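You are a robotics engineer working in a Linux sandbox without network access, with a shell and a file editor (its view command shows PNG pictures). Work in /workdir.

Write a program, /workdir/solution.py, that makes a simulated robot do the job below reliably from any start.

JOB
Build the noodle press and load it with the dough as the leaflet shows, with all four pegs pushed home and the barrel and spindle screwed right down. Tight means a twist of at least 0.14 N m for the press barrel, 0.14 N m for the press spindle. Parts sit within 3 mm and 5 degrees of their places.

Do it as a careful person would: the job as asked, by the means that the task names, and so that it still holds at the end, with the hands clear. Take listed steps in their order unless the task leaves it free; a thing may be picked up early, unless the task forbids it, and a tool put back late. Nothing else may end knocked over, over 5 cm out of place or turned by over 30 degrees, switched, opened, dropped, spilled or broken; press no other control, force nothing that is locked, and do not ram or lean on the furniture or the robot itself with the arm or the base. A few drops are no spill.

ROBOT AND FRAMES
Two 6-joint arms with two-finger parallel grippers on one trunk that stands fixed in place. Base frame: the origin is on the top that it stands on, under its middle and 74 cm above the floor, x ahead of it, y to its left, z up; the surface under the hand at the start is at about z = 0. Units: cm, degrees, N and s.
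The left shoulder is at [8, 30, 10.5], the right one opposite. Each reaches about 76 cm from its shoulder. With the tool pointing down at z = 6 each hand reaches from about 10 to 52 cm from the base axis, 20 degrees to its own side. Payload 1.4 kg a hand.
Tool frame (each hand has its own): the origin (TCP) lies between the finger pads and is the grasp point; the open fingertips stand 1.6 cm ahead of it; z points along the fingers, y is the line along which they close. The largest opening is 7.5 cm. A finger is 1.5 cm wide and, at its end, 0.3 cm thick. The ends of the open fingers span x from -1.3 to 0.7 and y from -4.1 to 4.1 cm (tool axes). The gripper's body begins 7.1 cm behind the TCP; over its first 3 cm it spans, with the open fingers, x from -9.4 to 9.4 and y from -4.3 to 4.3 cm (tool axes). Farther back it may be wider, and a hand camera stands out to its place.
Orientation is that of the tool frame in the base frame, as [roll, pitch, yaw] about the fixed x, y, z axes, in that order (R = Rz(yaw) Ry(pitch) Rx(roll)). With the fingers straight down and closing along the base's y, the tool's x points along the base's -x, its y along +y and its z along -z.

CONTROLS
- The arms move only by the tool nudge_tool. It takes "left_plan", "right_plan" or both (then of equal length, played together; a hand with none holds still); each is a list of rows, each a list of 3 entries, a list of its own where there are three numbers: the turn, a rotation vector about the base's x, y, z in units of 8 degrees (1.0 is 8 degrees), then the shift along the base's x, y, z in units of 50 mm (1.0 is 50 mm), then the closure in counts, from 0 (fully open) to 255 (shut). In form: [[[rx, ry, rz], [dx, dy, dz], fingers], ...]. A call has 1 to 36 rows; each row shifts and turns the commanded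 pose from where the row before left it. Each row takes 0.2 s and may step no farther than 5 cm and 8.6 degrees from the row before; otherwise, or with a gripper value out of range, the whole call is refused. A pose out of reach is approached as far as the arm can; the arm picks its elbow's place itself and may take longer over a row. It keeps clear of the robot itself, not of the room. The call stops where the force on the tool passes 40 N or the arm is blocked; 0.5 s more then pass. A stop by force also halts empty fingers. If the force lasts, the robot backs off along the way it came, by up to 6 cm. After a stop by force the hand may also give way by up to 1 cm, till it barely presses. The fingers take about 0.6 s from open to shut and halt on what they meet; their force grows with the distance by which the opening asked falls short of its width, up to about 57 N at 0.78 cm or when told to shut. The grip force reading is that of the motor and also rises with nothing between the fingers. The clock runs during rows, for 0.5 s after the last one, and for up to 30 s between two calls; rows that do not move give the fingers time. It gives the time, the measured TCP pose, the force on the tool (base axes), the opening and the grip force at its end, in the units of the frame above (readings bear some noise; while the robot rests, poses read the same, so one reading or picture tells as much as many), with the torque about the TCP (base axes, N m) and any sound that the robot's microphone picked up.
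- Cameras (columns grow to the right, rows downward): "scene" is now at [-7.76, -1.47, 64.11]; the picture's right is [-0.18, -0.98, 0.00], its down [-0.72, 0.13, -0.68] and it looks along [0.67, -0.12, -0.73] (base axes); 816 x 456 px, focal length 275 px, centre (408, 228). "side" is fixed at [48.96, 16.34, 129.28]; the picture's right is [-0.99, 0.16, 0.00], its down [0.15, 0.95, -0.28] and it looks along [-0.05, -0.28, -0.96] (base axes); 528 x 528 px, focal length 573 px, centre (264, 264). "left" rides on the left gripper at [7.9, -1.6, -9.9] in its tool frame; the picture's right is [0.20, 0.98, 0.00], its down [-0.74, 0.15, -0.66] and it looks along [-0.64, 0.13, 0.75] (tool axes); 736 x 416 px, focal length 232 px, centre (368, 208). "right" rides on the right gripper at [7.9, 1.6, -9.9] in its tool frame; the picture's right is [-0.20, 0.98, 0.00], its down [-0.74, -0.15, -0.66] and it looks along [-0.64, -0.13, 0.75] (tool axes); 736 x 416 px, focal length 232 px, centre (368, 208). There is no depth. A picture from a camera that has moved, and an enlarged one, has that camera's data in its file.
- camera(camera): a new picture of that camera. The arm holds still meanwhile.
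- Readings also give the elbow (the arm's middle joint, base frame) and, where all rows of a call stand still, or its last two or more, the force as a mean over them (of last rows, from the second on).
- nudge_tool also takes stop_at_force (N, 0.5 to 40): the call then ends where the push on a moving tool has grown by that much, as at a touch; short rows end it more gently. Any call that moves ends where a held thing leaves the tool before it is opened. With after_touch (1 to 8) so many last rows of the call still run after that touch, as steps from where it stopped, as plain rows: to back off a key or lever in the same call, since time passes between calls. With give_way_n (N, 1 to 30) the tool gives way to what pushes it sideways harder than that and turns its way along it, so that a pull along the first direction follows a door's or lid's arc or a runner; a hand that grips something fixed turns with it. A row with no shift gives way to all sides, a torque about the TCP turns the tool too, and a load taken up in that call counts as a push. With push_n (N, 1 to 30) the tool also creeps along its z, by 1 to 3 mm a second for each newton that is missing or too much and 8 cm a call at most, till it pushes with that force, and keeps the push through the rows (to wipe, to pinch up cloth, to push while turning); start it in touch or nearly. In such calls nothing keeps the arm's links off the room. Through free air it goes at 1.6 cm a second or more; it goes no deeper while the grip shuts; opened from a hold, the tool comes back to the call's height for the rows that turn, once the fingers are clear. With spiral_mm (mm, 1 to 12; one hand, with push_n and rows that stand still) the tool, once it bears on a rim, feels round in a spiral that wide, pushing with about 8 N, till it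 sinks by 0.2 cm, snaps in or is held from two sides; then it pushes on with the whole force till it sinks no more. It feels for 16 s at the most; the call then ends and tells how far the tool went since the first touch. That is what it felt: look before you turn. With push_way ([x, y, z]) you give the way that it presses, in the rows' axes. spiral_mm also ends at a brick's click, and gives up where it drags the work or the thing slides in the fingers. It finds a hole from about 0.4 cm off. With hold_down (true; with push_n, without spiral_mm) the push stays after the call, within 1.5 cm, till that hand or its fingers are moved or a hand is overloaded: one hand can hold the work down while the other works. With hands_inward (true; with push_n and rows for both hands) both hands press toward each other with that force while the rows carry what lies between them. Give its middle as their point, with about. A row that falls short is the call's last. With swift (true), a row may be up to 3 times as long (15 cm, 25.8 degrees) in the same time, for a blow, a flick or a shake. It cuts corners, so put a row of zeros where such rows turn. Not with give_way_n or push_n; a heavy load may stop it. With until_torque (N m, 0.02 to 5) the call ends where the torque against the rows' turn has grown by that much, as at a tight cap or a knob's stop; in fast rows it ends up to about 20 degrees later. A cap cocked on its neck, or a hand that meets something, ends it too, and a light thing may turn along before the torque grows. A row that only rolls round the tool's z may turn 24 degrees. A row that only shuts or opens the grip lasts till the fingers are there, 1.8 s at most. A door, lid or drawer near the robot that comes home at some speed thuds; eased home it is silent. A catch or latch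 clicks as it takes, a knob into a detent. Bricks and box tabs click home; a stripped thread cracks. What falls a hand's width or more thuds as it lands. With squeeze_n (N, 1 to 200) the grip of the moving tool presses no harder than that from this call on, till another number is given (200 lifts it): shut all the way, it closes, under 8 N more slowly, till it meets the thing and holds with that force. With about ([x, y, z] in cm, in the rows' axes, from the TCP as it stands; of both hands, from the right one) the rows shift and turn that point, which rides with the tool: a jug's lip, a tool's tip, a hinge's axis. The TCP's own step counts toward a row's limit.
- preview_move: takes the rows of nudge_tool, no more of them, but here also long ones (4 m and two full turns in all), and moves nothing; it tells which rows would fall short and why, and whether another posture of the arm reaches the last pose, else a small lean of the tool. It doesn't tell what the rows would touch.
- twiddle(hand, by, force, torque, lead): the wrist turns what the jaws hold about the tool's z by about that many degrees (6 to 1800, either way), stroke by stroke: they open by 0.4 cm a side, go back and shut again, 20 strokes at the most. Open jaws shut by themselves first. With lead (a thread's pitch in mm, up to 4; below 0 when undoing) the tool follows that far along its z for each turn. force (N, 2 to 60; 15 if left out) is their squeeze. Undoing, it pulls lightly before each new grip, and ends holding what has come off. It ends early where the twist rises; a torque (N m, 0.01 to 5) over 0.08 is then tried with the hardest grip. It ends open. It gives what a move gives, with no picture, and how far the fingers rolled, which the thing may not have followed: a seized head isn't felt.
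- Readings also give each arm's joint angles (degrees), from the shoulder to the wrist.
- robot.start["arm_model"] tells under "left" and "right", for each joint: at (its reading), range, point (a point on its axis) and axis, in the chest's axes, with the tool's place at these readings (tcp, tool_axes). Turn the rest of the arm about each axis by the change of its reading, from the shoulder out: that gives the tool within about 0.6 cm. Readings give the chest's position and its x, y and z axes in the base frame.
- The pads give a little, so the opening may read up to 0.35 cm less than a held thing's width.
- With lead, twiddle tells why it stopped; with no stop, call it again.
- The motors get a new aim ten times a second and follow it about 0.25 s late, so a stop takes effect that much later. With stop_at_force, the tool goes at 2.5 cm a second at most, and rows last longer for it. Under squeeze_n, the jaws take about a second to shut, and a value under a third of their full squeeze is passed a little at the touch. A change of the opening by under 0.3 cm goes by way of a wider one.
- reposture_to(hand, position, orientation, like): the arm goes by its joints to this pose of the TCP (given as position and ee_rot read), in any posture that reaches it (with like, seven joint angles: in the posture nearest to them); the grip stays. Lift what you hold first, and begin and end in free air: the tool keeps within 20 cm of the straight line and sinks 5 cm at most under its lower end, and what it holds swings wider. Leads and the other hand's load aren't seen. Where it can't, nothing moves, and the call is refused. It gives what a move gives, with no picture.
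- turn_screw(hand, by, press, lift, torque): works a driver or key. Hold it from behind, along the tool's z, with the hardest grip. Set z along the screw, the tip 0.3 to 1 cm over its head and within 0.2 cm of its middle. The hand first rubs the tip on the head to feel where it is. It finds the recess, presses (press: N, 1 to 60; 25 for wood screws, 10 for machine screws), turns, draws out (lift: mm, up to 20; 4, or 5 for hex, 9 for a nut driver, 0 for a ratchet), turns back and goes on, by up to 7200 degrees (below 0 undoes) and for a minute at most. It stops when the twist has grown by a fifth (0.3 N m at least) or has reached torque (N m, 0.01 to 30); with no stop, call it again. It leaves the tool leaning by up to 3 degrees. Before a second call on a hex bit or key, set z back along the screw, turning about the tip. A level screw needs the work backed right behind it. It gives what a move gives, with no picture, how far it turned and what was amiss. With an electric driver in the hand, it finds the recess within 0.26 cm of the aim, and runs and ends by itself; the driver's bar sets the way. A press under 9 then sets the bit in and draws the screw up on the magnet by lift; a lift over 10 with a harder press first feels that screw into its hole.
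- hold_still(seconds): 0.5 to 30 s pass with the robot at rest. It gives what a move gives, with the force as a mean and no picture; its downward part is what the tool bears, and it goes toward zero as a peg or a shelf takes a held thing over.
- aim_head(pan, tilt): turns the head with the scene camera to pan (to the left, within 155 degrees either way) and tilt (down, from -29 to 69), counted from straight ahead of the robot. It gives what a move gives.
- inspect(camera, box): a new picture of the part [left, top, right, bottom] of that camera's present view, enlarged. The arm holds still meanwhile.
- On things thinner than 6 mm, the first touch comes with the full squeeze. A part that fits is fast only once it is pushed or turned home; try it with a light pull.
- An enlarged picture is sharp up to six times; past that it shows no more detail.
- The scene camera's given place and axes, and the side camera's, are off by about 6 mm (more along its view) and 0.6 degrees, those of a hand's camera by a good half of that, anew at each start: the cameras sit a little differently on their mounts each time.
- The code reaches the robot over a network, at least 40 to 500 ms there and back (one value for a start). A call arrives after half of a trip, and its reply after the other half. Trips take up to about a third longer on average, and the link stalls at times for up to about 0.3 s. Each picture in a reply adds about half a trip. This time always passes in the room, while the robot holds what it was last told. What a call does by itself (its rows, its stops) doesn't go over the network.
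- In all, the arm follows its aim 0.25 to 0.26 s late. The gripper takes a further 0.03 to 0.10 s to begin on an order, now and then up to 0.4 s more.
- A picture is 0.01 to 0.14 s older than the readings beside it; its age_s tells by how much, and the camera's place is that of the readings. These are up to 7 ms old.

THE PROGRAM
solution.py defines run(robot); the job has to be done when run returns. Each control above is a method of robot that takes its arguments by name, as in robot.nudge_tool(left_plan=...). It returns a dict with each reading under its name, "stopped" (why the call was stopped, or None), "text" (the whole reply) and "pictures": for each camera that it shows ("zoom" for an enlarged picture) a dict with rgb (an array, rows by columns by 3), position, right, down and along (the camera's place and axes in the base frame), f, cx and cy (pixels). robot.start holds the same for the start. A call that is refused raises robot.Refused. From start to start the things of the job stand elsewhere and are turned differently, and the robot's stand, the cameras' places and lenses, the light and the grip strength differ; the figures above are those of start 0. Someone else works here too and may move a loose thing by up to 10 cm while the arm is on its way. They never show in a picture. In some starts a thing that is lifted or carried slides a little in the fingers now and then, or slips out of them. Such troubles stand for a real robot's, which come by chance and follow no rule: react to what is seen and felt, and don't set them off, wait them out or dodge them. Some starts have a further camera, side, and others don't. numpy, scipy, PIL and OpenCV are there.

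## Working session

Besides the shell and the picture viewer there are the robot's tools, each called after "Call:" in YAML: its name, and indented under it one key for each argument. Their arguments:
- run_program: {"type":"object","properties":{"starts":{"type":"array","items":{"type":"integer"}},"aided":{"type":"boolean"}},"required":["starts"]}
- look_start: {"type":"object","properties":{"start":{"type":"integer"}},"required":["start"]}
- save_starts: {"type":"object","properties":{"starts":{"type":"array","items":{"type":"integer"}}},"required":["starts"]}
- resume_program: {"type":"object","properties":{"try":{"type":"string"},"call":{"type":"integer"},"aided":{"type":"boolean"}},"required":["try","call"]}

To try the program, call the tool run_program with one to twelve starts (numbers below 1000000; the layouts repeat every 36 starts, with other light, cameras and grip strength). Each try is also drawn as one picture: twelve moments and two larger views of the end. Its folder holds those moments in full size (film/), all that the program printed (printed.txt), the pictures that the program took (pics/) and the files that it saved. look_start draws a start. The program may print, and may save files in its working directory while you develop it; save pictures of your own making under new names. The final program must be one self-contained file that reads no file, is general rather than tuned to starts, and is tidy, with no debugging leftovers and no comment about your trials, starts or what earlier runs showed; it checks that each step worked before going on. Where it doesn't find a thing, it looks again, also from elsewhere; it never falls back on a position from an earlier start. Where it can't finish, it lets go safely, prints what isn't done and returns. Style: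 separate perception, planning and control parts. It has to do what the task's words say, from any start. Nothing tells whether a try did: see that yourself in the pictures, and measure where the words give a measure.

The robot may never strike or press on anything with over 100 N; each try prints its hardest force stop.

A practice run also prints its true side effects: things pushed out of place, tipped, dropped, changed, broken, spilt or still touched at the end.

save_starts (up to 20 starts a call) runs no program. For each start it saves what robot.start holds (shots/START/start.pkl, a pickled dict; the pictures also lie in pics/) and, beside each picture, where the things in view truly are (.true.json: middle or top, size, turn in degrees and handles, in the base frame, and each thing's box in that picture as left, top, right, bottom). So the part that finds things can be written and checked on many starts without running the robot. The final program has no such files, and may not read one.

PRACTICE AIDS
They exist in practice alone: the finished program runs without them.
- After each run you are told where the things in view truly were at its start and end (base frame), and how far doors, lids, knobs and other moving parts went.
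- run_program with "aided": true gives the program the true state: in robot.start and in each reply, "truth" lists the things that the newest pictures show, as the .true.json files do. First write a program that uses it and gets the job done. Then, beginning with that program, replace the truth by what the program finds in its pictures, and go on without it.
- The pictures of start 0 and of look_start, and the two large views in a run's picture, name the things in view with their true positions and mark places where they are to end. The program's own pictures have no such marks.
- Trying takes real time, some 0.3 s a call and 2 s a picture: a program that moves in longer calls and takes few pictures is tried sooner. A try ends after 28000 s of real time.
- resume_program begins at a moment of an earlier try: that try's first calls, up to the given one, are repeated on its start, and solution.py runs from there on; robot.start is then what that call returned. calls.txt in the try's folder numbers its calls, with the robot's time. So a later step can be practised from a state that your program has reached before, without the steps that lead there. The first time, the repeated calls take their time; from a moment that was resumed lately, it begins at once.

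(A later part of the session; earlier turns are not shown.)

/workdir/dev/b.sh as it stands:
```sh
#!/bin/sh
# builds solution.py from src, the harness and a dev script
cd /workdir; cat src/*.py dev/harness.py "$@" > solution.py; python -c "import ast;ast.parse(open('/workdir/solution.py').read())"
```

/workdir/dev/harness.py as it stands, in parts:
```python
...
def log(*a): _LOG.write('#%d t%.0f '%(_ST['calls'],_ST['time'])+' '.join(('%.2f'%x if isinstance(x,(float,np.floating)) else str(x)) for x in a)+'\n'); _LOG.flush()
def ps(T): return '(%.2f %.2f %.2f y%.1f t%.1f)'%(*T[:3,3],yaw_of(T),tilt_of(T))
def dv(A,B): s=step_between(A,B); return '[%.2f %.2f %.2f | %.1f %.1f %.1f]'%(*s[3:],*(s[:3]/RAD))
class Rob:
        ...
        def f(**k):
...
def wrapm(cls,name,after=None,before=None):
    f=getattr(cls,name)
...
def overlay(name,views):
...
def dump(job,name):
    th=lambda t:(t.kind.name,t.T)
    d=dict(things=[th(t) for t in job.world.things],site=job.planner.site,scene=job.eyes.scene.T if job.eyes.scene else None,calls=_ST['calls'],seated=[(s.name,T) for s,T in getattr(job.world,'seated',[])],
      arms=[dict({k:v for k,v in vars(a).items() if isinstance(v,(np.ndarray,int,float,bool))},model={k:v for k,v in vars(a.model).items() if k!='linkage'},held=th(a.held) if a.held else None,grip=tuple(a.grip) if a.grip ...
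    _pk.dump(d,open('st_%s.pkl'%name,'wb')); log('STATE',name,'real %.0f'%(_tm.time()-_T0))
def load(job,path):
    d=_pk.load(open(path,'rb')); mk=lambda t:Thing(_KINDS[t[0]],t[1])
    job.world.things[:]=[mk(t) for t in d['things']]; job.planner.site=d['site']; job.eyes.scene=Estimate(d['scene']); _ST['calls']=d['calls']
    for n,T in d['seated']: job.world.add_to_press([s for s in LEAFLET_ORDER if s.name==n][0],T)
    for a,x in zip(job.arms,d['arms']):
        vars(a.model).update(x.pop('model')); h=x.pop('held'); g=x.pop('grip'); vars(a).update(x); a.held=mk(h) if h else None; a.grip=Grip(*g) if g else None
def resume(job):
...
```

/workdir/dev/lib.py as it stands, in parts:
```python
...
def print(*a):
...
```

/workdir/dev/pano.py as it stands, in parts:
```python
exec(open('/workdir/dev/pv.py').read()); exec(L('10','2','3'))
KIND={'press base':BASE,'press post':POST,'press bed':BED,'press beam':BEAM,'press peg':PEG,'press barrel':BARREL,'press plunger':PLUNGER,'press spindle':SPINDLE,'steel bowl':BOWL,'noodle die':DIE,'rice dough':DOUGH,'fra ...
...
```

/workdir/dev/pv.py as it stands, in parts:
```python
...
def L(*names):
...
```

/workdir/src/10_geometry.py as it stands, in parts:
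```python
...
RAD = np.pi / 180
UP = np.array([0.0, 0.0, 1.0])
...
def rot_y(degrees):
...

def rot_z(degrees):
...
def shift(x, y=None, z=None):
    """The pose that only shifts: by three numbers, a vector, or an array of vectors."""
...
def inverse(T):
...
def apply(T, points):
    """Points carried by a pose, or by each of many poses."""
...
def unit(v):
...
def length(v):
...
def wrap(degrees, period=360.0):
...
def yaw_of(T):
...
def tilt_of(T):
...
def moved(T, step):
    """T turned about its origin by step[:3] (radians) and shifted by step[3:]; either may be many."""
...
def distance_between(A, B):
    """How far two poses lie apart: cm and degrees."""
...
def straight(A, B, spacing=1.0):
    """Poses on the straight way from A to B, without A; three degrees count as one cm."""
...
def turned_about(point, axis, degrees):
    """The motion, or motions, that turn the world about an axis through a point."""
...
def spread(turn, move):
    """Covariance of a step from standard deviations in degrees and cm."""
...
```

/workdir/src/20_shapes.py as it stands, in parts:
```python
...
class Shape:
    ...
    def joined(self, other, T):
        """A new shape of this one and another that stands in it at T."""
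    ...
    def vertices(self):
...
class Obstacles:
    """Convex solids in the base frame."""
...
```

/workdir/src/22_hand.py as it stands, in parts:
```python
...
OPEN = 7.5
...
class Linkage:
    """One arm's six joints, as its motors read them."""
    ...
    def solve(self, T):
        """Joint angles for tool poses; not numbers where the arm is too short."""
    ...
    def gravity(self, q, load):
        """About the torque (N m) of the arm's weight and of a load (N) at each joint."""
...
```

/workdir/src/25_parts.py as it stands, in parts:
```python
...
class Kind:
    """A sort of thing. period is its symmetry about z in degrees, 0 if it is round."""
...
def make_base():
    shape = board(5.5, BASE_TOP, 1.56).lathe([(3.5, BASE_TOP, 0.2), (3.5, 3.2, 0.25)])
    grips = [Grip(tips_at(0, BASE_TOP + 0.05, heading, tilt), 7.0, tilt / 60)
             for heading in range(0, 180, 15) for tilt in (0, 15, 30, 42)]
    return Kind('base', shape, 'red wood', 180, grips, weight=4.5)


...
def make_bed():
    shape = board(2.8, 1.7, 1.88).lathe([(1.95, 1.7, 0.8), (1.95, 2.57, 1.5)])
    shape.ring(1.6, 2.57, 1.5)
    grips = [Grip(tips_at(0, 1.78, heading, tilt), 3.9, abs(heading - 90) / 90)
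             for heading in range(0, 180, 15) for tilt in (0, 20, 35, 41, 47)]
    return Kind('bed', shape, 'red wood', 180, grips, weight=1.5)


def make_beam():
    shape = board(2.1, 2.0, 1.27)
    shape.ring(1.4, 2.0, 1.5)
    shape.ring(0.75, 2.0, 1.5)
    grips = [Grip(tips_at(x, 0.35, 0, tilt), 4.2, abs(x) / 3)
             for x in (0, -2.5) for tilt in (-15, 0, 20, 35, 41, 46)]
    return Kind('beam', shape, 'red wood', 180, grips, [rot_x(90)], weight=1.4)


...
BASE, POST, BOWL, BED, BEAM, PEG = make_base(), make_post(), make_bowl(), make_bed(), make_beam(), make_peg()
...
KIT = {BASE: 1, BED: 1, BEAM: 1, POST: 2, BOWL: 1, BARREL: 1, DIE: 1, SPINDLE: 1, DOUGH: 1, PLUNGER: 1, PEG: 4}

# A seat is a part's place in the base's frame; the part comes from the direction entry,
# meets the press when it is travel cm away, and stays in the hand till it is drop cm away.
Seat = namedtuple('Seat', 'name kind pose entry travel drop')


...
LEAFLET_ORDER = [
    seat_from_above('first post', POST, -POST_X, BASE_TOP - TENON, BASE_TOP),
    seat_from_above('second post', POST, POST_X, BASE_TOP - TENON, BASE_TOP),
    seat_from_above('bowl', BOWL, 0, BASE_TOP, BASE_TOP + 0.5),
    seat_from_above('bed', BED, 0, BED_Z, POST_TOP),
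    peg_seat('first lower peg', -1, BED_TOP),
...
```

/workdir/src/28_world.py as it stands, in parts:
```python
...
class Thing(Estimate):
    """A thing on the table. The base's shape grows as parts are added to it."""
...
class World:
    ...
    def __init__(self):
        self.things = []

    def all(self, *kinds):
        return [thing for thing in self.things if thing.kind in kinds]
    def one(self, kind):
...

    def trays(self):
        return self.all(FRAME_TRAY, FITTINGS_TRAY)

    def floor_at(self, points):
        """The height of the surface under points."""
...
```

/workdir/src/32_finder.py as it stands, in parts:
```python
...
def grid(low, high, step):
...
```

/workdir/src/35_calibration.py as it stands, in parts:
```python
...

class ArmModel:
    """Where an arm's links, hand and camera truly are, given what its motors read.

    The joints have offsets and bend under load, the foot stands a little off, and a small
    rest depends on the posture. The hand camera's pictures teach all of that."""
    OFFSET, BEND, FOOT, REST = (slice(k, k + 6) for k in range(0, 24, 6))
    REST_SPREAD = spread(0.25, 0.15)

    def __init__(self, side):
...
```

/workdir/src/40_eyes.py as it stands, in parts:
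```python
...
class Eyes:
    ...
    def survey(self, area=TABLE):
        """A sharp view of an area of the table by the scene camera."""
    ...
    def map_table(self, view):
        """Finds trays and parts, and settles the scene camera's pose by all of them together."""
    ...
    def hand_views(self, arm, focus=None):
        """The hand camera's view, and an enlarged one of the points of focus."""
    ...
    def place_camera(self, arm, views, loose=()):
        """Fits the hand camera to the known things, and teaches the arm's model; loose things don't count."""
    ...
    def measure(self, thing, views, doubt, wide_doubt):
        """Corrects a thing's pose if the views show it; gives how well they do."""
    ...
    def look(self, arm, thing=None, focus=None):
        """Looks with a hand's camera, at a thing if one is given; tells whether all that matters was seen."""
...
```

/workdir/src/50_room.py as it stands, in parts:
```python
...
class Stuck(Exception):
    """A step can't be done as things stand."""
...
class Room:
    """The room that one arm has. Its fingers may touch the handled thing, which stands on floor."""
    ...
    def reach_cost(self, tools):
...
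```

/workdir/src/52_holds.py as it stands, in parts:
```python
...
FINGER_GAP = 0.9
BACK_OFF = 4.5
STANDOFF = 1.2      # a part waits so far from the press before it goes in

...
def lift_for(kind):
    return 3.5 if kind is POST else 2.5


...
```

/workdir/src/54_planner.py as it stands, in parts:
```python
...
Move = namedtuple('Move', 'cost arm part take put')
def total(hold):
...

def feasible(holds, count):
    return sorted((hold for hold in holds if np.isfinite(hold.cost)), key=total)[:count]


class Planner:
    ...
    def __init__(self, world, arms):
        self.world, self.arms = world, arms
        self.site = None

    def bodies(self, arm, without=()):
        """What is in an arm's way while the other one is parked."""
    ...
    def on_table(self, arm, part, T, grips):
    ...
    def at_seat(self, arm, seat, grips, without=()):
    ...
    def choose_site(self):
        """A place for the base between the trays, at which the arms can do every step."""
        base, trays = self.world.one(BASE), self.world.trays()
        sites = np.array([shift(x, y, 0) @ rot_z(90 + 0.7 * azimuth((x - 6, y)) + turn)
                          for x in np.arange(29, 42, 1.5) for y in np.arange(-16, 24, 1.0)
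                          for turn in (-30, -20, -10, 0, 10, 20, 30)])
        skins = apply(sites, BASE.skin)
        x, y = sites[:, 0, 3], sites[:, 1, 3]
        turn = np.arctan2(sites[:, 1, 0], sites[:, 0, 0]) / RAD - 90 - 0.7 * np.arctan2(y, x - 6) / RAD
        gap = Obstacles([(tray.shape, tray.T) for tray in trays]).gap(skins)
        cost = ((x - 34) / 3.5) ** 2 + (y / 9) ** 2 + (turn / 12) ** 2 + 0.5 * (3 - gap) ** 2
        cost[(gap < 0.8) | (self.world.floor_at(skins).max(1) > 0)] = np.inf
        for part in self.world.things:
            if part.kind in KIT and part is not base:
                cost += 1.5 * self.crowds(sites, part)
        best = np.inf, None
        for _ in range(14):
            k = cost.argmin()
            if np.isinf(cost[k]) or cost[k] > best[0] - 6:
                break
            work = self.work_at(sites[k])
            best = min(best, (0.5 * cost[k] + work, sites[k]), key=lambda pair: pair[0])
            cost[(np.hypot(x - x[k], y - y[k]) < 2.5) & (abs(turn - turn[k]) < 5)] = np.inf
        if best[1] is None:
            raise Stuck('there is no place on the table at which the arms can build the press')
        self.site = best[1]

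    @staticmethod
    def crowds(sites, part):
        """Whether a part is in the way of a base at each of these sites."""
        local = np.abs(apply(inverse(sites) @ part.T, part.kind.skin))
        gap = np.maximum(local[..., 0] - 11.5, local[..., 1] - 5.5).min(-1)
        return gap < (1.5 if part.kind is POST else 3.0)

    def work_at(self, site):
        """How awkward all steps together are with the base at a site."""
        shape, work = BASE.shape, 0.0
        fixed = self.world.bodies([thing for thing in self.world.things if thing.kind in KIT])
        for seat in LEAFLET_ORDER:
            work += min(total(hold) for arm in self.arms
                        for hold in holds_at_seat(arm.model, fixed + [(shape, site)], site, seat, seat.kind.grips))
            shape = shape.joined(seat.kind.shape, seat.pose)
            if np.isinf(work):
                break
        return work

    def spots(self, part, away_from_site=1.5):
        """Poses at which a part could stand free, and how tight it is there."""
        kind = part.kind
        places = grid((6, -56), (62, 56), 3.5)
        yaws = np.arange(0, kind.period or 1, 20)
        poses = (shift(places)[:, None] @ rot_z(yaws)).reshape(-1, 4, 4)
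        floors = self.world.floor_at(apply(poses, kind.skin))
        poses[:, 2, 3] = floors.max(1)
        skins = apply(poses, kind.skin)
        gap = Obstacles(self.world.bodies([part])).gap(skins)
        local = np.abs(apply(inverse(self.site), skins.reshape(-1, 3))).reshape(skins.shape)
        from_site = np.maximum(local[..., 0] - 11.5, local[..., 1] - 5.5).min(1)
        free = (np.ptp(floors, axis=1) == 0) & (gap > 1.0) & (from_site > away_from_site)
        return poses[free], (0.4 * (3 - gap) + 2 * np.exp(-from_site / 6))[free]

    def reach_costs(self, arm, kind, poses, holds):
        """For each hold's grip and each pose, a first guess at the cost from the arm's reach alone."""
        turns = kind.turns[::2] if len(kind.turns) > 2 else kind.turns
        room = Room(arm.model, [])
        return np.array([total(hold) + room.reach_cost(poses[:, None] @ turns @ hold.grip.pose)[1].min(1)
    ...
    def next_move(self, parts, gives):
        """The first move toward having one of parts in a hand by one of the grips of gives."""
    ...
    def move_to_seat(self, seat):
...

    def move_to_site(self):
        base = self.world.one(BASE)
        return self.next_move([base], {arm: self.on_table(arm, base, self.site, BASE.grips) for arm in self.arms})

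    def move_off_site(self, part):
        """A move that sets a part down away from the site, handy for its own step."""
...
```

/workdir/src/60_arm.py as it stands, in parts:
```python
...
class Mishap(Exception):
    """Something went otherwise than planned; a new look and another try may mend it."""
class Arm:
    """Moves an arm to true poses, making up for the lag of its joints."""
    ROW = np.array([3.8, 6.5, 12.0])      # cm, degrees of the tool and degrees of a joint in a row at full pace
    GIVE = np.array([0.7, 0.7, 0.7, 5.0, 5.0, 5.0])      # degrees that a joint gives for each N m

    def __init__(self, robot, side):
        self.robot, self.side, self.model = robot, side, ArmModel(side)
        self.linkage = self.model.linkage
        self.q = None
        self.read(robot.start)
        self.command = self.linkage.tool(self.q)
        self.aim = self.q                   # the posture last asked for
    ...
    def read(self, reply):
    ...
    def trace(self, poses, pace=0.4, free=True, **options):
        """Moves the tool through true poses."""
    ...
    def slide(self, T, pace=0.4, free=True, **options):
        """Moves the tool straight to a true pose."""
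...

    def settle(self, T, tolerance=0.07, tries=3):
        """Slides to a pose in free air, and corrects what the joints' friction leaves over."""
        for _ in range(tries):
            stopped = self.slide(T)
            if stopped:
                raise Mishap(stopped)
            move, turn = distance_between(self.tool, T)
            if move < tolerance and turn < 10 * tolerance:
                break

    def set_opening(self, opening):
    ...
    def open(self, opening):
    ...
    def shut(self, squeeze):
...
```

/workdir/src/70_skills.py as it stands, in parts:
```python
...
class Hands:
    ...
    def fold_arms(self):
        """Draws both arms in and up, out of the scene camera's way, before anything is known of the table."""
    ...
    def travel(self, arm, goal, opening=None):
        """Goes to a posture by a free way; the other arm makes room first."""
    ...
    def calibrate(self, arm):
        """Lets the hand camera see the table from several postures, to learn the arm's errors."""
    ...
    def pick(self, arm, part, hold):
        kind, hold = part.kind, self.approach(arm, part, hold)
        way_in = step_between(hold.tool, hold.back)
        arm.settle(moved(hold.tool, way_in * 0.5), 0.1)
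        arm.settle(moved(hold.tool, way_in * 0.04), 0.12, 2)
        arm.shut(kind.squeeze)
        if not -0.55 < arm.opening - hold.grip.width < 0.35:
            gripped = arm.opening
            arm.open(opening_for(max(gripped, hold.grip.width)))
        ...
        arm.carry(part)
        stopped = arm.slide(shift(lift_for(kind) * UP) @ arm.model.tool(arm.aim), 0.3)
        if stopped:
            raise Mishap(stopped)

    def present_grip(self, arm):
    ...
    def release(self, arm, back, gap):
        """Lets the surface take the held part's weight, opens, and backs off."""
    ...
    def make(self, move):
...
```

View /workdir/pics/a.png

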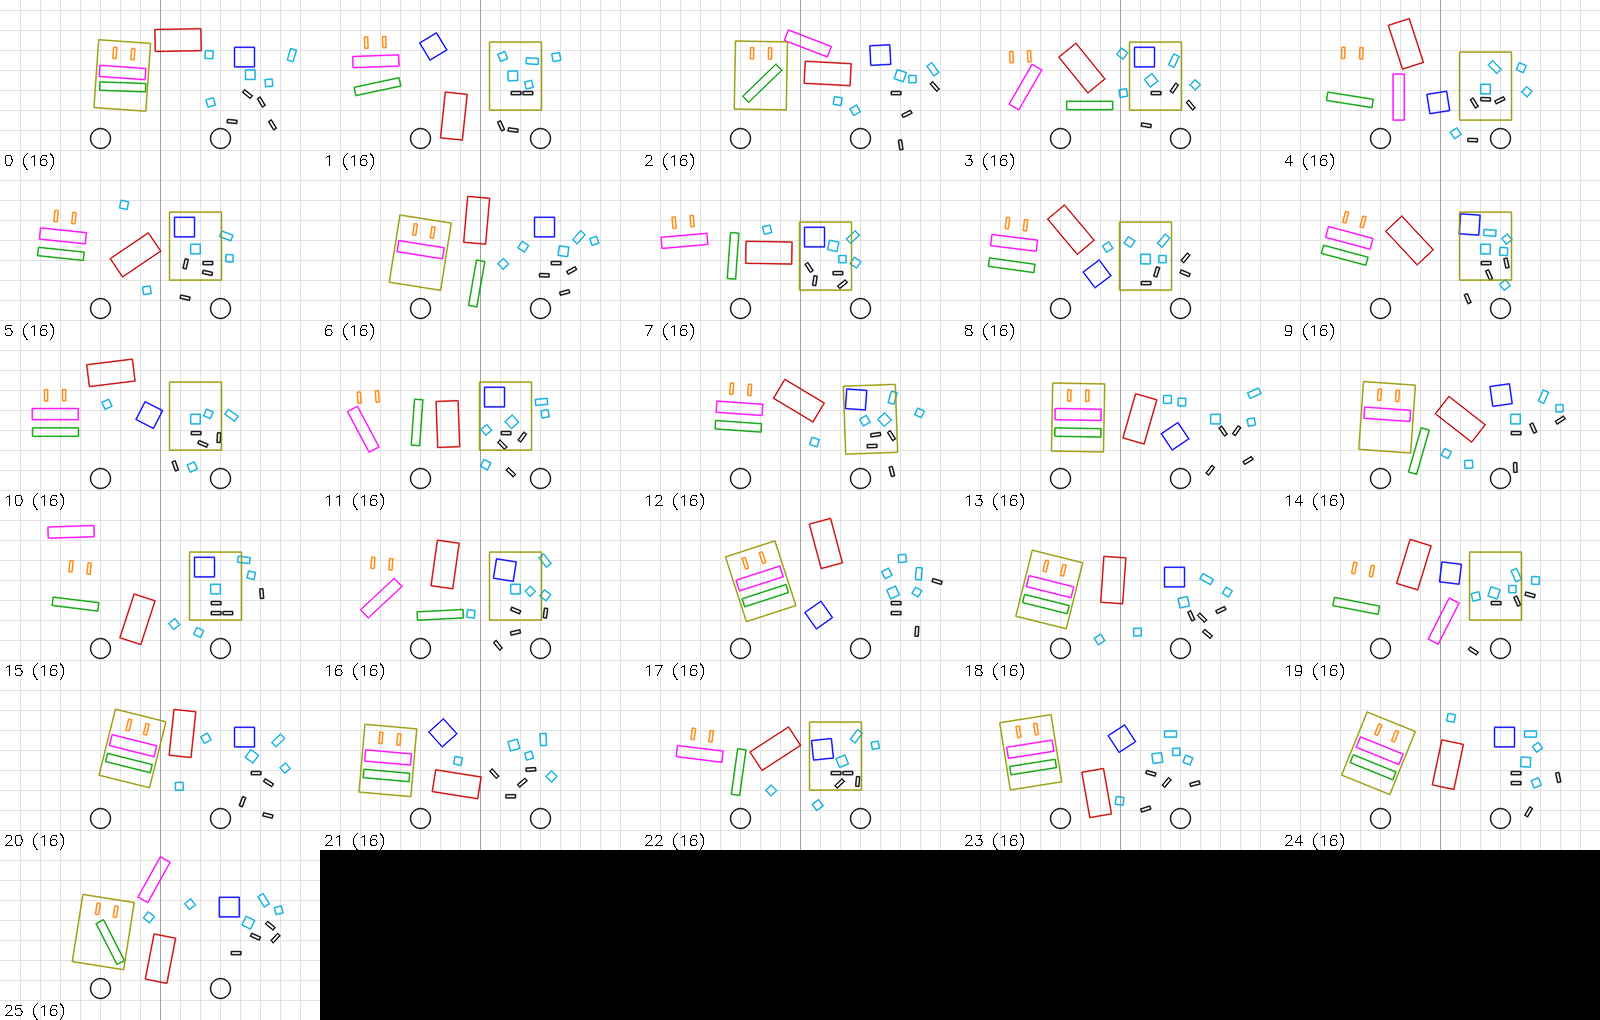

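```bash
cd /workdir; cat > dev/t5.py <<'EOF'
exec(open('/workdir/dev/pv.py').read()); exec(L('10','20','22','35').replace('class ArmModel','class ArmModel'))
np.set_printoptions(precision=2,suppress=True)
lk=Linkage('left')
for pos,head,tilt,miss in (((40.71,18.65,5.75),-21.2,15,[-0.90,0.25,-1.64,1.2,3.5,0.1]),((40.42,18.32,6.27),68.6-180,0,[-0.53,-0.09,-1.21,0.3,2.6,0.1]),((38.77,18.46,5.7),23.3,30,[-1.43,0.41,-1.79,1.3,4.5,0])):
    m=np.array(miss); 
    A=shift(np.array(pos)-m[:3])@rot_z(head)@rot_y(180-tilt); B=moved(A,np.r_[m[3:]*RAD,m[:3]])
    qa,qb=lk.solve(A),lk.solve(B); t=lk.gravity(qb,6.7)-lk.gravity(qb,0)
    print(qa,'\n dq',qb-qa,'\n tau',t,'\n',(qb-qa)/t)
EOF
python dev/t5.py
```

```text
[18.04 18.88 93.42 52.72 89.18 -3.05] 
 dq [0.09 1.99 0.9  0.81 0.1  0.17] 
 tau [ 0.    2.31  1.68  0.03 -0.   -0.  ] 
 [    inf    0.86    0.53   30.97 -122.91 -230.15]
[ 25.19  21.95  89.76  68.29  90.   -86.21] 
 dq [ 0.1   1.75  0.25  0.48 -0.84  0.18] 
 tau [ 0.    2.29  1.57 -0.09 -0.28 -0.01] 
 [   inf   0.77   0.16  -5.3    3.03 -13.79]
[ 24.54   8.27 108.42  42.13 111.76  43.73] 
 dq [ 0.04  1.71  1.2   1.83 -0.64  0.27] 
 tau [ 0.    2.18  1.88  0.25 -0.2   0.02] 
 [  inf  0.78  0.64  7.25  3.17 17.99]/workdir/dev/t5.py:8: RuntimeWarning: divide by zero encountered in divide
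  print(qa,'\n dq',qb-qa,'\n tau',t,'\n',(qb-qa)/t)
```

```bash
cd /workdir; python - <<'EOF'
import re
def sub(f,a,b,n=1):
    s=open(f).read(); assert a in s,(f,a); open(f,'w').write(s.replace(a,b,n))
sub('src/25_parts.py','''# A seat is a part's place in the base's frame; the part comes from the direction entry,
# meets the press when it is travel cm away, and stays in the hand till it is drop cm away.
Seat = namedtuple('Seat', 'name kind pose entry travel drop')
''','''
class Seat:
    """A part's place in the base's frame.

    The part comes from the direction entry, meets the press when it is travel cm away,
    and stays in the hand till it is drop cm away."""

    def __init__(self, name, kind, pose, entry, travel, drop):
        self.name, self.kind, self.pose = name, kind, pose
        self.entry, self.travel, self.drop = entry, travel, drop
''')
sub('src/25_parts.py','''7.0, tilt / 60)
             for heading in range(0, 180, 15) for tilt in (0, 15, 30, 42)]
    return Kind('base', shape, 'red wood', 180, grips, weight=4.5)''','''7.0, (tilt / 25) ** 2)
             for heading in range(0, 360, 15) for tilt in (0, 10, 20, 30, 40)]
    return Kind('base', shape, 'red wood', 180, grips, weight=6.7)''')
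sub('src/25_parts.py',"grips, weight=1.5)","grips, weight=2.2)")
sub('src/25_parts.py',"weight=1.4)","weight=1.9)")
sub('src/28_world.py','''        self.things = []
''','''        self.things = []
        self.seated = {}      # for each seat that is taken, its part's pose in the base's frame
''')
sub('src/28_world.py','''    def trays(self):''','''    def set_seat(self, seat, T):
        """Makes a part one with the base, at this pose in its frame; None takes it off again."""
        self.seated[seat] = T
        self.seated = {seat: T for seat, T in self.seated.items() if T is not None}
        base = self.one(BASE)
        base.shape = BASE.shape
        for seat, T in self.seated.items():
            base.shape = base.shape.joined(seat.kind.shape, T)

    def trays(self):''')
sub('src/60_arm.py','[0.7, 0.7, 0.7, 5.0, 5.0, 5.0]','[0.72, 0.72, 0.72, 5.7, 5.7, 5.7]')
sub('src/60_arm.py','''            move, turn = distance_between(self.tool, T)
            if move < tolerance and turn < 10 * tolerance:
                break
''','''            if self.off(T) < tolerance:
                break

    def off(self, T):
        """How far the fingers, and what they hold, are from where they would be with the tool at T."""
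        points = np.array([(0, -3, 1), (0, 3, 1)])
        if self.held:
            points = np.r_[points, apply(self.held.T, self.held.shape.vertices())]
        return np.linalg.norm(apply(self.tool, points) - apply(T, points), axis=1).max()
''')
sub('src/60_arm.py','tolerance=0.07','tolerance=0.1')
sub('dev/harness.py',"[(s.name,T) for s,T in getattr(job.world,'seated',[])]","[(s.name,T) for s,T in job.world.seated.items()]")
sub('dev/harness.py',"job.world.add_to_press(","job.world.set_seat(")
# planner
sub('src/54_planner.py','''        self.site = None
''','''        self.site = None
        self.reserved = None      # poses of the base that no part may be set down near
''')
sub('src/54_planner.py','cost += 1.5 * self.crowds(sites, part)','cost += 1.5 * self.crowds_site(sites, part)')
sub('src/54_planner.py','''        self.site = best[1]

    @staticmethod
    def crowds(sites, part):
        """Whether a part is in the way of a base at each of these sites."""
        local = np.abs(apply(inverse(sites) @ part.T, part.kind.skin))
        gap = np.maximum(local[..., 0] - 11.5, local[..., 1] - 5.5).min(-1)
        return gap < (1.5 if part.kind is POST else 3.0)
''','''        self.site = best[1]

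    @staticmethod
    def crowds_site(sites, part):
        """Whether a part is in the way of a press at each of these sites."""
        return gap_to_base(sites, apply(part.T, part.kind.skin)) < (1.5 if part.kind is POST else 3.0)

    def in_the_way(self, way):
        """The parts that the base would come too near on a way, or at its end."""
        found = []
        for part in self.world.things:
            if part.kind in KIT and part.kind is not BASE:
                gaps = gap_to_base(way, apply(part.T, part.kind.skin))
                if gaps.min() < min(1.5, gaps[0] - 0.2) or self.crowds_site(way[-1], part):
                    found.append(part)
        return found

    def way_for_base(self):
        """Level poses that lead the base to the site, past as few parts as may be."""
        base = self.world.one(BASE)
        start = shift(*base.T[:2, 3], 0) @ rot_z(yaw_of(base.T))
        fixed = Obstacles(self.world.bodies([thing for thing in self.world.things if thing.kind in KIT]))
        turn = wrap(yaw_of(self.site) - yaw_of(start), 180)
        middle = (start[:3, 3] + self.site[:3, 3]) / 2
        best = np.inf, None
        for turn, aside, share in itertools.product((turn, turn - np.copysign(180, turn)), grid((-8, -8), (8, 8), 4),
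                                                    (0.5, 0, 1)):
            via = shift(middle + aside) @ rot_z(yaw_of(start) + share * turn)
            goal = shift(self.site[:3, 3]) @ rot_z(yaw_of(start) + turn)
            way = np.r_[start[None], straight(start, via, 2), straight(via, goal, 2)]
            cost = 0.1 * length(aside) + 0.02 * abs(turn) + 0.3 * abs(share - 0.5)
            if abs(turn) < 115 and cost < best[0]:
                gaps = fixed.gap(apply(shift(HOVER * UP) @ way, BASE.skin))
                cost += 30 * (gaps.min() < min(0.7, gaps[0] - 0.2))
                cost += sum(30 if part.kind is POST else 2 for part in self.in_the_way(way))
                best = min(best, (cost, way), key=lambda pair: pair[0])
        self.reserved = best[1]
        return best[1]

    def move_along(self, way):
        """The move that brings the base farthest along a way; it is put down on the last of the poses given."""
        base = self.world.one(BASE)
        flat = self.world.floor_at(apply(way, BASE.skin)).max(1) == 0
        best = Move(np.inf, None, base, None, None)
        for arm in self.arms:
            room = Room(arm.model, self.bodies(arm, [base]))
            for take in feasible(self.on_table(arm, base, base.T, BASE.grips), 120):
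                tools = way @ inverse(base.T) @ take.tool
                costs = np.maximum(room.reach_cost(tools)[1], room.reach_cost(shift(HOVER * UP) @ tools)[1])
                ends = np.flatnonzero(np.isfinite(np.cumsum(costs)) & flat)
                if len(ends) and ends[-1] > 0:
                    end = ends[-1] + 1
                    cost = total(take) + costs[:end].max() + (end < len(way)) * (4 + 6 * (1 - end / len(way)))
                    if cost < best.cost:
                        cost += room.cost(shift(0.5 * HOVER * UP) @ tools[:end], OPEN).max()
                        best = min(best, Move(cost, arm, base, take, way[:end]), key=lambda move: move.cost)
        if np.isinf(best.cost):
            raise Stuck('no arm can bring the base between the arms')
        return best
''')
sub('src/54_planner.py','''        local = np.abs(apply(inverse(self.site), skins.reshape(-1, 3))).reshape(skins.shape)
        from_site = np.maximum(local[..., 0] - 11.5, local[..., 1] - 5.5).min(1)
        free = (np.ptp(floors, axis=1) == 0) & (gap > 1.0) & (from_site > away_from_site)
''','''        from_site = gap_to_base(self.site, skins)
        from_way = np.min([gap_to_base(T, skins) for T in self.reserved], 0)
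        free = (np.ptp(floors, axis=1) == 0) & (gap > 1.0) & (from_site > away_from_site) & (from_way > 2.2)
''')
sub('src/54_planner.py','''def feasible(holds, count):''','''def gap_to_base(poses, points):
    """About the least level gap between points and a base, for many poses or many sets of points."""
    local = np.abs(apply(inverse(poses), points))
    return np.maximum(local[..., 0] - 11.5, local[..., 1] - 5.5).min(-1)


def feasible(holds, count):''')
sub('src/54_planner.py','''    def move_to_site(self):
        base = self.world.one(BASE)
        return self.next_move([base], {arm: self.on_table(arm, base, self.site, BASE.grips) for arm in self.arms})

''','')
sub('src/52_holds.py','STANDOFF = 1.2 ','HOVER = 2.2         # the base is carried so high\nSTANDOFF = 1.2 ')
sub('src/70_skills.py','''        arm.shut(kind.squeeze)
''','''        if kind is BASE:      # its ring is so low that the fingertips have to rest on the board
            arm.slide(shift(-0.4 * UP) @ hold.tool, 0.1, False)
        arm.shut(kind.squeeze)
''')
sub('src/70_skills.py','''        stopped = arm.slide(shift(lift_for(kind) * UP) @ arm.model.tool(arm.aim), 0.3)
''','''        stopped = arm.slide(shift(lift_for(kind) * UP) @ hold.tool, 0.15 if kind is BASE else 0.3)
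''')
sub('src/52_holds.py','''    return 3.5 if kind is POST else 2.5''','''    return {POST: 3.5, BASE: HOVER}.get(kind, 2.5)''')
EOF
cat > src/80_job.py <<'EOF'


# ======================================================================
# Control: building the press
# ======================================================================

class Fitting:
    """A held part on its way into a seat; distances count from the seat, along the entry."""

    def __init__(self, arm, press, seat, hold):
        self.arm, self.press, self.seat, self.part = arm, press, seat, arm.held
        self.place = shift(-seat.drop * seat.entry) @ inverse(press.T) @ hold.part
        self.back = hold.back @ inverse(hold.tool)
        self.standoff = seat.travel + STANDOFF

    @property
    def entry(self):
        return self.press.T[:3, :3] @ self.seat.entry

    def part_at(self, distance):
        return self.press.T @ shift(distance * self.seat.entry) @ self.place

    def tool_at(self, distance):
        return self.part_at(distance) @ inverse(self.part.T)

    def distance(self):
        return ((self.arm.tool @ self.part.T)[:3, 3] - self.part_at(0)[:3, 3]) @ self.entry

    def focus(self):
        """Points round the spot where part and press meet."""
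        corners = self.part.shape.vertices()
        depth = corners @ self.place[:3, :3].T @ self.seat.entry
        nose = corners[depth < depth.min() + 2.9]
        return np.concatenate([apply(self.part_at(distance), nose) for distance in (self.standoff, self.standoff - 3)])


class Builder(Hands):
    """The skills that put the parts together."""

    @property
    def press(self):
        return self.world.one(BASE)

    def carry_base(self, move):
        """Carries the base level and just over the table, since its ring gives little to hold."""
        arm, base, way = move.arm, move.part, move.put
        start = base.T
        self.pick(arm, base, move.take)
        tools = way @ inverse(start) @ move.take.part @ inverse(base.T)
        stopped = arm.trace(shift(HOVER * UP) @ tools, 0.25)
        if stopped:
            raise Mishap(stopped)
        arm.settle(shift(0.6 * UP) @ tools[-1], 0.4, 2)
        arm.slide(shift(-0.1 * UP) @ tools[-1], 0.1, False)
        self.release(arm, shift(BACK_OFF * UP) @ tools[-1], FINGER_GAP)
        base.T = way[-1]
        self.world.things.append(base)
        if not self.eyes.look(arm, base):
            raise Mishap('the base is not where it was set down')

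    def place_base(self):
        """Brings the base to the site, where both arms reach round it."""
        for _ in range(12):
            way = self.planner.way_for_base()
            move, turn = distance_between(way[0], way[-1])
            arrived = move < 1.5 and turn < 6
            obstacles = self.planner.in_the_way(way[:1] if arrived else way)
            if obstacles:
                self.make(self.planner.move_off_site(obstacles[0]))
            elif arrived:
                self.planner.site = self.press.T
                return
            else:
                self.carry_base(self.planner.move_along(way))
        raise Mishap('the base does not get to its site')

    def take_for(self, seat):
        """Takes a part so that it can go into this seat; gives the arm that holds it."""
        for _ in range(4):
            move = self.planner.move_to_seat(seat)
            self.make(move)
            if move.arm.held:
                return move.arm
        raise Mishap('the %s was not got into the hand' % seat.name)

    def line_up(self, fitting):
        """Looks and corrects till the part waits right before its seat."""
        arm = fitting.arm
        for _ in range(4):
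            if not self.eyes.look(arm, self.press, fitting.focus()):
                raise Mishap('the %s and its place are not both in sight' % fitting.seat.name)
            off = arm.off(fitting.tool_at(fitting.standoff))
            arm.settle(fitting.tool_at(fitting.standoff))
            if off < 0.3:
                return

    def wiggle(self, fitting, distance):
        """Circles a little with the part while it is pushed toward a distance."""
        across = unit(np.cross(fitting.entry, fitting.press.T[:3, 1]))
        angles = np.arange(0, 721, 30)
        offsets = apply(turned_about((0, 0, 0), fitting.entry, angles), [across])[:, 0]
        radii = 0.6 * np.sin(angles / 4 * RAD)
        fitting.arm.trace(shift(offsets * radii[:, None]) @ fitting.tool_at(distance), 0.12, False)

    def push_in(self, fitting):
        """Brings the part from the standoff to where it is let go; tells whether it got there."""
        arm, seat = fitting.arm, fitting.seat
        stops = [d for d in np.arange(seat.travel - 1, seat.drop + 0.6, -3.0)] + [seat.drop - 0.3 * (seat.drop == 0)]
        for stop in stops:
            arm.slide(fitting.tool_at(stop), 0.12 if stop in (stops[0], stops[-1]) else 0.25, False)
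            if fitting.distance() > max(stop, seat.drop) + 0.35:
                self.wiggle(fitting, max(stop - 0.3, fitting.distance() - 1.0))
                arm.slide(fitting.tool_at(stop), 0.12, False)
                if fitting.distance() > max(stop, seat.drop) + 0.35:
                    return False
        return True

    def insert(self, arm, seat):
        """Brings the held part into its seat, and keeps hold of it."""
        hold, = self.planner.at_seat(arm, seat, self.present_grip(arm))
        if np.isinf(hold.cost):
            raise Mishap('the %s cannot be fitted as it is held' % seat.name)
        fitting = Fitting(arm, self.press, seat, hold)
        self.travel(arm, arm.model.solve(fitting.tool_at(fitting.standoff)))
        for _ in range(3):
            self.line_up(fitting)
            if self.push_in(fitting):
                return fitting
            arm.slide(fitting.tool_at(fitting.standoff), 0.25)
        raise Mishap('the %s does not go in' % seat.name)

    def let_go(self, fitting):
        arm, seat = fitting.arm, fitting.seat
        tool = fitting.tool_at(max(fitting.distance(), seat.drop))
        arm.slide(tool, 0.15, False)
        self.release(arm, fitting.back @ tool, 0.5)

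    def seat_error(self, arm, seat, T):
        """Looks at a part that is thought to be at T on the press; gives where it is, or None."""
        part = Thing(seat.kind, self.press.T @ T)
        self.world.set_seat(seat, T)
        views = self.eyes.hand_views(arm, apply(part.T, part.shape.vertices()) if part.kind.bulk < 12 else None)
        self.eyes.place_camera(arm, views, [self.press])
        self.world.set_seat(seat, None)
        self.eyes.measure(self.press, views, spread((0.1, 0.1, 1), (0.2, 0.2, 0.1)), spread((0.1, 0.1, 2), (0.4, 0.4, 0.1)))
        part.T = self.press.T @ T
        quality = self.eyes.measure(part, views, spread(2, 0.2), spread(5, 0.6))
        self.eyes.views = views
        return quality, inverse(self.press.T) @ part.T


class Job(Builder):
    def get_ready(self):
        self.fold_arms()
        self.robot.aim_head(pan=0, tilt=55)
        self.eyes.map_table(self.eyes.survey())
        for arm in self.arms:
            self.calibrate(arm)
        self.planner.choose_site()

    def fit_part(self, seat):
        arm = self.take_for(seat)
        fitting = self.insert(arm, seat)
        self.let_go(fitting)
        place = shift(seat.drop * seat.entry * (seat.kind is PEG)) @ fitting.place
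        self.seat_error(arm, seat, place)
        self.world.set_seat(seat, place)
EOF
cat >> dev/harness.py <<'EOF'
def _se(s,r,dt,arm,seat,T): n='k%04d'%_ST['calls']; log('  CHECK',n,seat.name,'q',' '.join(_ST['q'][-3:]),dv(T,r[1])); overlay(n,s.eyes.views)
wrapm(Builder,'seat_error',_se)
wrapm(Builder,'push_in',lambda s,r,dt,f: log(' PUSHED',f.seat.name,r,'dist',f.distance()))
wrapm(Builder,'wiggle',lambda s,r,dt,f,d: log(' WIGGLE',f.seat.name,d,'dist',f.distance()))
wrapm(Planner,'move_along',lambda s,m,dt,way: log(' PLAN base',m.arm.side,'cost',m.cost,len(m.put),'of',len(way),'tilt %.0f'%(180-tilt_of(m.take.tool)),ps(way[0]),ps(way[-1]),'cpu %.1f'%dt))
EOF
cat > dev/r1.py <<'EOF'
LAST=4
def run(robot):
    job=Job(Rob(robot))
    try:
        at=resume(job)
        if not at:
            job.get_ready(); dump(job,'ready'); at='ready'
        if at=='ready':
            job.place_base(); dump(job,'base')
        job.planner.reserved=job.planner.site[None]
        for k,seat in enumerate(LEAFLET_ORDER[:LAST]):
            if seat not in job.world.seated:
                job.fit_part(seat); dump(job,'s%02d'%k)
    except Exception: log(_tb.format_exc()); print(_tb.format_exc()[-600:])
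EOF
dev/b.sh dev/r1.py
```

```text
(no output)
```

Call:
run_program:
  starts: [3,4]

```text
start 3: the program ran to its end; ended at 96 s after 48 calls; force stops 0; side effects: none; picture: runs/012_start3/film.png
truly, at the start (base frame, cm): press base middle [41.2, 19.3, 1.6], turned -141.0 degrees; press post middle [46.7, 54.5, 13.3], turned -88.0 degrees; press post middle [47.1, 45.6, 13.3], turned -88.0 degrees; steel bowl middle [46.7, -12.0, 2.7], turned -90.0 degrees; press bed middle [31.7, 47.5, 1.8], turned 150.0 degrees; noodle die middle [48.4, -0.9, 0.8], turned -37.0 degrees; rice dough middle [32.8, -37.4, 1.4], turned -135.0 degrees; press plunger middle [28.7, -1.4, 2.4], turned 99.0 degrees; press beam middle [22.5, 15.4, 1.0], turned -90.0 degrees; press peg middle [28.7, -17.8, 1.4], turned -90.0 degrees; press peg middle [31.2, -26.9, 1.4], turned 146.0 degrees; press peg middle [12.6, -12.9, 0.9], turned 81.0 degrees; press peg middle [22.7, -35.1, 0.9], turned 39.0 degrees; press barrel middle [35.1, -15.3, 3.6], turned 37.0 degrees; press spindle middle [44.9, -26.7, 4.4], turned -26.0 degrees; fittings tray middle [37.2, -17.5, 1.6], turned -90.0 degrees
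truly, at the end (base frame, cm): press base middle [41.2, 19.3, 1.6], turned -141.0 degrees; press post middle [46.7, 54.5, 13.3], turned -88.0 degrees; press post middle [47.1, 45.6, 13.3], turned -88.0 degrees; steel bowl middle [46.7, -12.0, 2.7], turned -90.0 degrees; press bed middle [31.7, 47.5, 1.8], turned 150.0 degrees; noodle die middle [44.9, -3.4, 1.4], turned -43.0 degrees; rice dough middle [32.8, -37.4, 1.4], turned -135.0 degrees; press plunger middle [28.7, -1.4, 2.4], turned 99.0 degrees; press beam middle [22.5, 15.4, 1.0], turned -90.0 degrees; press peg middle [28.7, -17.8, 1.4], turned -90.0 degrees; press peg middle [31.2, -26.9, 1.4], turned 146.0 degrees; press peg middle [12.6, -12.9, 0.9], turned 81.0 degrees; press peg middle [22.7, -35.1, 0.9], turned 39.0 degrees; press barrel middle [35.1, -15.3, 3.6], turned 37.0 degrees; press spindle middle [44.9, -26.7, 4.4], turned -26.0 degrees; fittings tray middle [37.2, -17.5, 1.6], turned -90.0 degrees
^^^^^^^^^^^^^^^^
  File "solution.py", line 2174, in make
    self.put_down(move.arm, move.put)
    ~~~~~~~~~~~~~^^^^^^^^^^^^^^^^^^^^
  File "solution.py", line 2154, in put_down
    self.travel(arm, arm.model.solve(above @ inverse(part.T)))
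    ~~~~~~~~~~~^^^^^^^^^^^^^^^^^^^^^^^^^^^^^^^^^^^^^^^^^^^^^^^
  File "solution.py", line 2064, in travel
    self.go(arm, goal, opening)
    ~~~~~~~^^^^^^^^^^^^^^^^^^^^
  File "solution.py", line 2075, in go
    raise Mishap(stopped)
<run_path>.Mishap: stopped in row 13 (left hand): the held thing left the tool; the commanded pose is now the measured one

start 4: the program ran to its end; ended at 105 s after 48 calls; force stops 0; side effects: none; picture: runs/012_start4/film.png
truly, at the start (base frame, cm): press base middle [53.3, 17.3, 1.6], turned -162.0 degrees; press post middle [48.8, 48.6, 13.3], turned -92.0 degrees; press post middle [48.6, 39.6, 13.3], turned -92.0 degrees; steel bowl middle [24.0, 1.1, 2.2], turned -81.0 degrees; press bed middle [26.7, 20.9, 1.3], turned 180.0 degrees; noodle die middle [8.6, -7.6, 0.8], turned 124.0 degrees; rice dough middle [29.4, -43.2, 1.4], turned -40.0 degrees; press plunger middle [41.4, -40.4, 2.4], turned -23.0 degrees; press beam middle [25.3, 45.3, 1.5], turned 81.0 degrees; press peg middle [25.6, -22.6, 1.4], turned 88.0 degrees; press peg middle [25.1, -29.7, 1.4], turned -65.0 degrees; press peg middle [23.7, -16.9, 1.4], turned 31.0 degrees; press peg middle [5.2, -16.1, 0.9], turned -92.0 degrees; press barrel middle [30.7, -22.5, 3.6], turned -90.0 degrees; press spindle middle [41.7, -27.1, 4.4], turned -136.0 degrees; fittings tray middle [32.2, -22.5, 1.6], turned -90.0 degrees
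truly, at the end (base frame, cm): press base middle [53.3, 17.3, 1.6], turned -162.0 degrees; press post middle [48.8, 48.6, 13.3], turned -92.0 degrees; press post middle [48.6, 39.6, 13.3], turned -92.0 degrees; steel bowl middle [24.0, 1.1, 2.2], turned -81.0 degrees; press bed middle [12.6, 56.6, 1.3], turned -80.0 degrees; noodle die middle [8.6, -7.6, 0.8], turned 124.0 degrees; rice dough middle [29.4, -43.2, 1.4], turned -40.0 degrees; press plunger middle [41.4, -40.4, 2.4], turned -23.0 degrees; press beam middle [25.3, 45.3, 1.5], turned 81.0 degrees; press peg middle [25.6, -22.6, 1.4], turned 88.0 degrees; press peg middle [25.1, -29.7, 1.4], turned -65.0 degrees; press peg middle [23.7, -16.9, 1.4], turned 31.0 degrees; press peg middle [5.2, -16.1, 0.9], turned -92.0 degrees; press barrel middle [30.7, -22.5, 3.6], turned -90.0 degrees; press spindle middle [41.7, -27.1, 4.4], turned -136.0 degrees; frame tray middle [37.7, 44.4, 1.4], turned -92.0 degrees
elf.travel(arm, arm.model.solve(hold.back), opening)
    ~~~~~~~~~~~^^^^^^^^^^^^^^^^^^^^^^^^^^^^^^^^^^^^^^^^^^
  File "solution.py", line 2064, in travel
    self.go(arm, goal, opening)
    ~~~~~~~^^^^^^^^^^^^^^^^^^^^
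  File "solution.py", line 2070, in go
    way = room.route(arm.aim, goal, max(arm.opening, opening or 0), load)
  File "solution.py", line 2369, in g
    t=_tm.process_time(); r=f(self,*a,**k)
                            ~^^^^^^^^^^^^^
  File "solution.py", line 1561, in route
    raise Stuck('there is no free way for the arm')
<run_path>.Stuck: there is no free way for the arm
```

```bash
cd /workdir; sed -n '/STATE ready/,/Traceback/p' runs/012_start3/log.txt | cut -c1-200;  sed -n '/STATE ready/,/Traceback/p' runs/012_start4/log.txt | cut -c1-200
```

```text
#33 t61 STATE ready real 60
#33 t61  PLAN left die (48.88 -2.04 -0.00 y20.0 t0.0) cost 1.1 grip 2 tool tilt 30 head -85 put (9.50 -7.00 0.00 y0.0 t0.0) cpu 1.0
#34 t71    mv r free (28.31 -43.81 34.47 y151.0 t130.3) miss [-0.03 0.15 -0.16 | 0.0 0.3 0.2] F [0.2, 0.3, 0.7] M [0.03, -0.02, 0.01] op 7.50 
#35 t76    mv l free (48.77 0.41 6.36 y94.5 t149.5) miss [0.13 -0.14 0.14 | -0.4 -0.6 -0.1] F [-2.7, 0.5, -0.5] M [0.01, -0.01, -0.02] op 5.70 
#37 t76   LOOK k0037 left True q mera=0.84 sure=0.86 tool [0.16 0.12 0.06 | 0.4 -0.2 0.3] die[0.07 -0.07 -0.08 | -0.1 -0.0 -4.6]  cpu 0.2
#38 t79    mv l free (48.85 0.60 6.17 y90.7 t150.1) miss [-0.08 0.08 0.03 | 0.2 0.2 0.2] F [-1.0, -0.2, -1.1] M [-0.03, -0.03, 0.01] op 5.70 
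#40 t79   LOOK k0040 left True q mera=0.84 sure=0.86 tool [-0.11 -0.06 -0.05 | 0.0 0.0 -0.1] die[0.02 0.10 -0.01 | -0.1 0.0 -0.7]  cpu 0.2
#41 t82    mv l free (48.77 -0.47 4.09 y90.0 t150.1) miss [-0.21 0.03 -0.08 | 0.3 0.5 0.1] F [-0.2, 0.1, 0.2] M [0.0, -0.03, 0.04] op 5.70 
#42 t84    mv l free (48.98 -0.57 4.01 y89.9 t149.7) miss [0.00 -0.06 -0.16 | -0.1 0.2 0.1] F [0.6, -0.4, 0.5] M [0.0, 0.02, 0.0] op 5.70 
#43 t85    mv l free (49.00 -0.54 4.02 y89.5 t149.8) miss [0.02 -0.03 -0.15 | -0.0 0.1 -0.2] F [0.0, 0.1, 0.1] M [-0.01, 0.01, 0.02] op 5.70 
#44 t87    mv l free (49.05 -1.43 2.71 y89.8 t149.8) miss [0.08 0.12 0.33 | 0.0 -0.1 0.2] F [-1.0, 0.4, 0.2] M [0.02, 0.0, -0.02] op 5.70 
#45 t88    mv l free (49.02 -1.53 2.44 y89.7 t149.8) miss [0.04 0.02 0.05 | 0.0 -0.2 0.2] F [1.1, 1.3, 0.6] M [-0.03, 0.01, 0.0] op 5.70 
#46 t90    shut left (30,) 3.73 26.20
#47 t92    mv l free (49.00 -1.63 4.77 y89.6 t150.1) miss [0.03 0.01 0.04 | 0.3 -0.1 -0.0] F [-1.4, 0.3, -1.8] M [0.02, 0.0, -0.01] op 3.73 
#47 t92    route 3 cpu 0.1
#48 t96 STOPPED stopped in row 13 (left hand): the held thing left the tool; the commanded pose is now the measured one
#48 t96 SOUND ['heard: thud']
#48 t96    mv l free (35.03 -8.64 14.96 y62.2 t143.8) miss [0.00 0.00 0.00 | 0.0 0.0 0.0] F [-0.2, 1.5, -1.8] M [-0.04, -0.02, -0.01] op 0.23 
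#48 t96 Traceback (most recent call last):
#33 t62 STATE ready real 65
#33 t62  PLAN left bed (27.28 20.37 -0.02 y0.1 t0.2) cost 0.8 grip 31 tool tilt 20 head -90 put (13.00 56.00 0.00 y100.0 t0.0) cpu 0.8
#34 t72    mv r free (28.55 -43.65 34.74 y150.2 t130.0) miss [-0.02 -0.18 0.16 | -0.1 -0.2 -0.1] F [-0.2, 0.1, -1.0] M [-0.03, 0.01, -0.03] op 7.49 
#35 t78    mv l free (27.46 22.07 7.67 y90.2 t159.8) miss [0.22 -0.02 0.01 | -0.1 -0.1 0.2] F [1.1, 1.3, -0.7] M [0.03, -0.04, -0.01] op 5.69 
#36 t78   LOOK k0036 left True q mera=0.77 sure=0.85 tool [0.10 -0.03 -0.08 | 0.3 -0.0 0.1] bed[-0.03 0.06 0.03 | 0.1 0.1 0.0]  cpu 0.1
#37 t80    mv l free (27.20 21.33 5.59 y90.1 t160.0) miss [-0.04 -0.08 0.00 | 0.0 0.0 0.0] F [1.1, 0.1, 0.2] M [0.0, 0.0, 0.01] op 5.69 
#38 t82    mv l free (27.22 20.77 3.57 y90.1 t160.1) miss [-0.02 0.06 -0.07 | 0.1 0.1 0.0] F [2.0, 0.2, -0.4] M [-0.01, 0.0, 0.01] op 5.69 
#39 t84    shut left (200.0,) 3.82 50.00
#40 t86    mv l free (27.18 20.70 5.97 y90.1 t160.2) miss [-0.06 0.05 -0.00 | 0.1 0.0 0.0] F [0.9, -0.4, -2.7] M [0.0, -0.04, -0.03] op 3.82 
#40 t86    route 5 cpu 0.2
#41 t94    mv l free (12.58 55.86 6.11 y-169.9 t160.1) miss [-0.03 -0.09 0.04 | -0.2 -0.1 0.1] F [-0.5, 0.4, -1.9] M [0.01, 0.04, 0.02] op 3.82 
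#42 t94   LOOK k0042 left True q held=0.82 mera=0.79 tool [-0.23 -0.11 -0.01 | 0.2 0.4 -0.1]  held [0.03 -0.01 -0.05 | 0.1 -0.2 0.0] cpu 0.1
#43 t96    mv l free (12.76 56.08 4.29 y-170.1 t160.3) miss [0.04 0.12 0.00 | 0.3 -0.0 -0.1] F [-0.1, -0.6, -1.3] M [0.0, 0.03, -0.02] op 3.82 
#44 t98    mv l free (12.70 55.86 4.13 y-169.8 t160.3) miss [-0.01 -0.09 -0.17 | -0.1 -0.1 0.1] F [0.0, -1.1, -2.3] M [0.01, 0.03, 0.02] op 3.82 
#45 t100    mv l CONT (12.84 56.07 3.47 y-169.9 t160.2) miss [0.12 0.11 0.10 | 0.1 -0.2 0.1] F [-0.3, 0.0, -2.2] M [0.0, -0.02, 0.01] op 3.82 
#46 t101    mv l CONT (12.81 56.01 3.46 y-169.7 t160.2) miss [0.09 0.03 0.07 | -0.2 -0.1 0.2] F [-0.4, 0.3, -0.1] M [-0.09, -0.08, 0.05] op 3.82 
#48 t104    mv l free (11.32 55.75 7.71 y-170.0 t160.4) miss [0.09 0.06 -0.02 | -0.2 0.1 -0.1] F [-0.9, 0.4, -0.1] M [0.0, 0.0, 0.05] op 5.72 
#48 t104  PLAN base left cost 1.53 15 of 15 tilt 30 (54.00 16.80 0.00 y18.2 t0.0) (38.00 5.00 0.00 y96.2 t0.0) cpu 0.2
#48 t104 Traceback (most recent call last):
```

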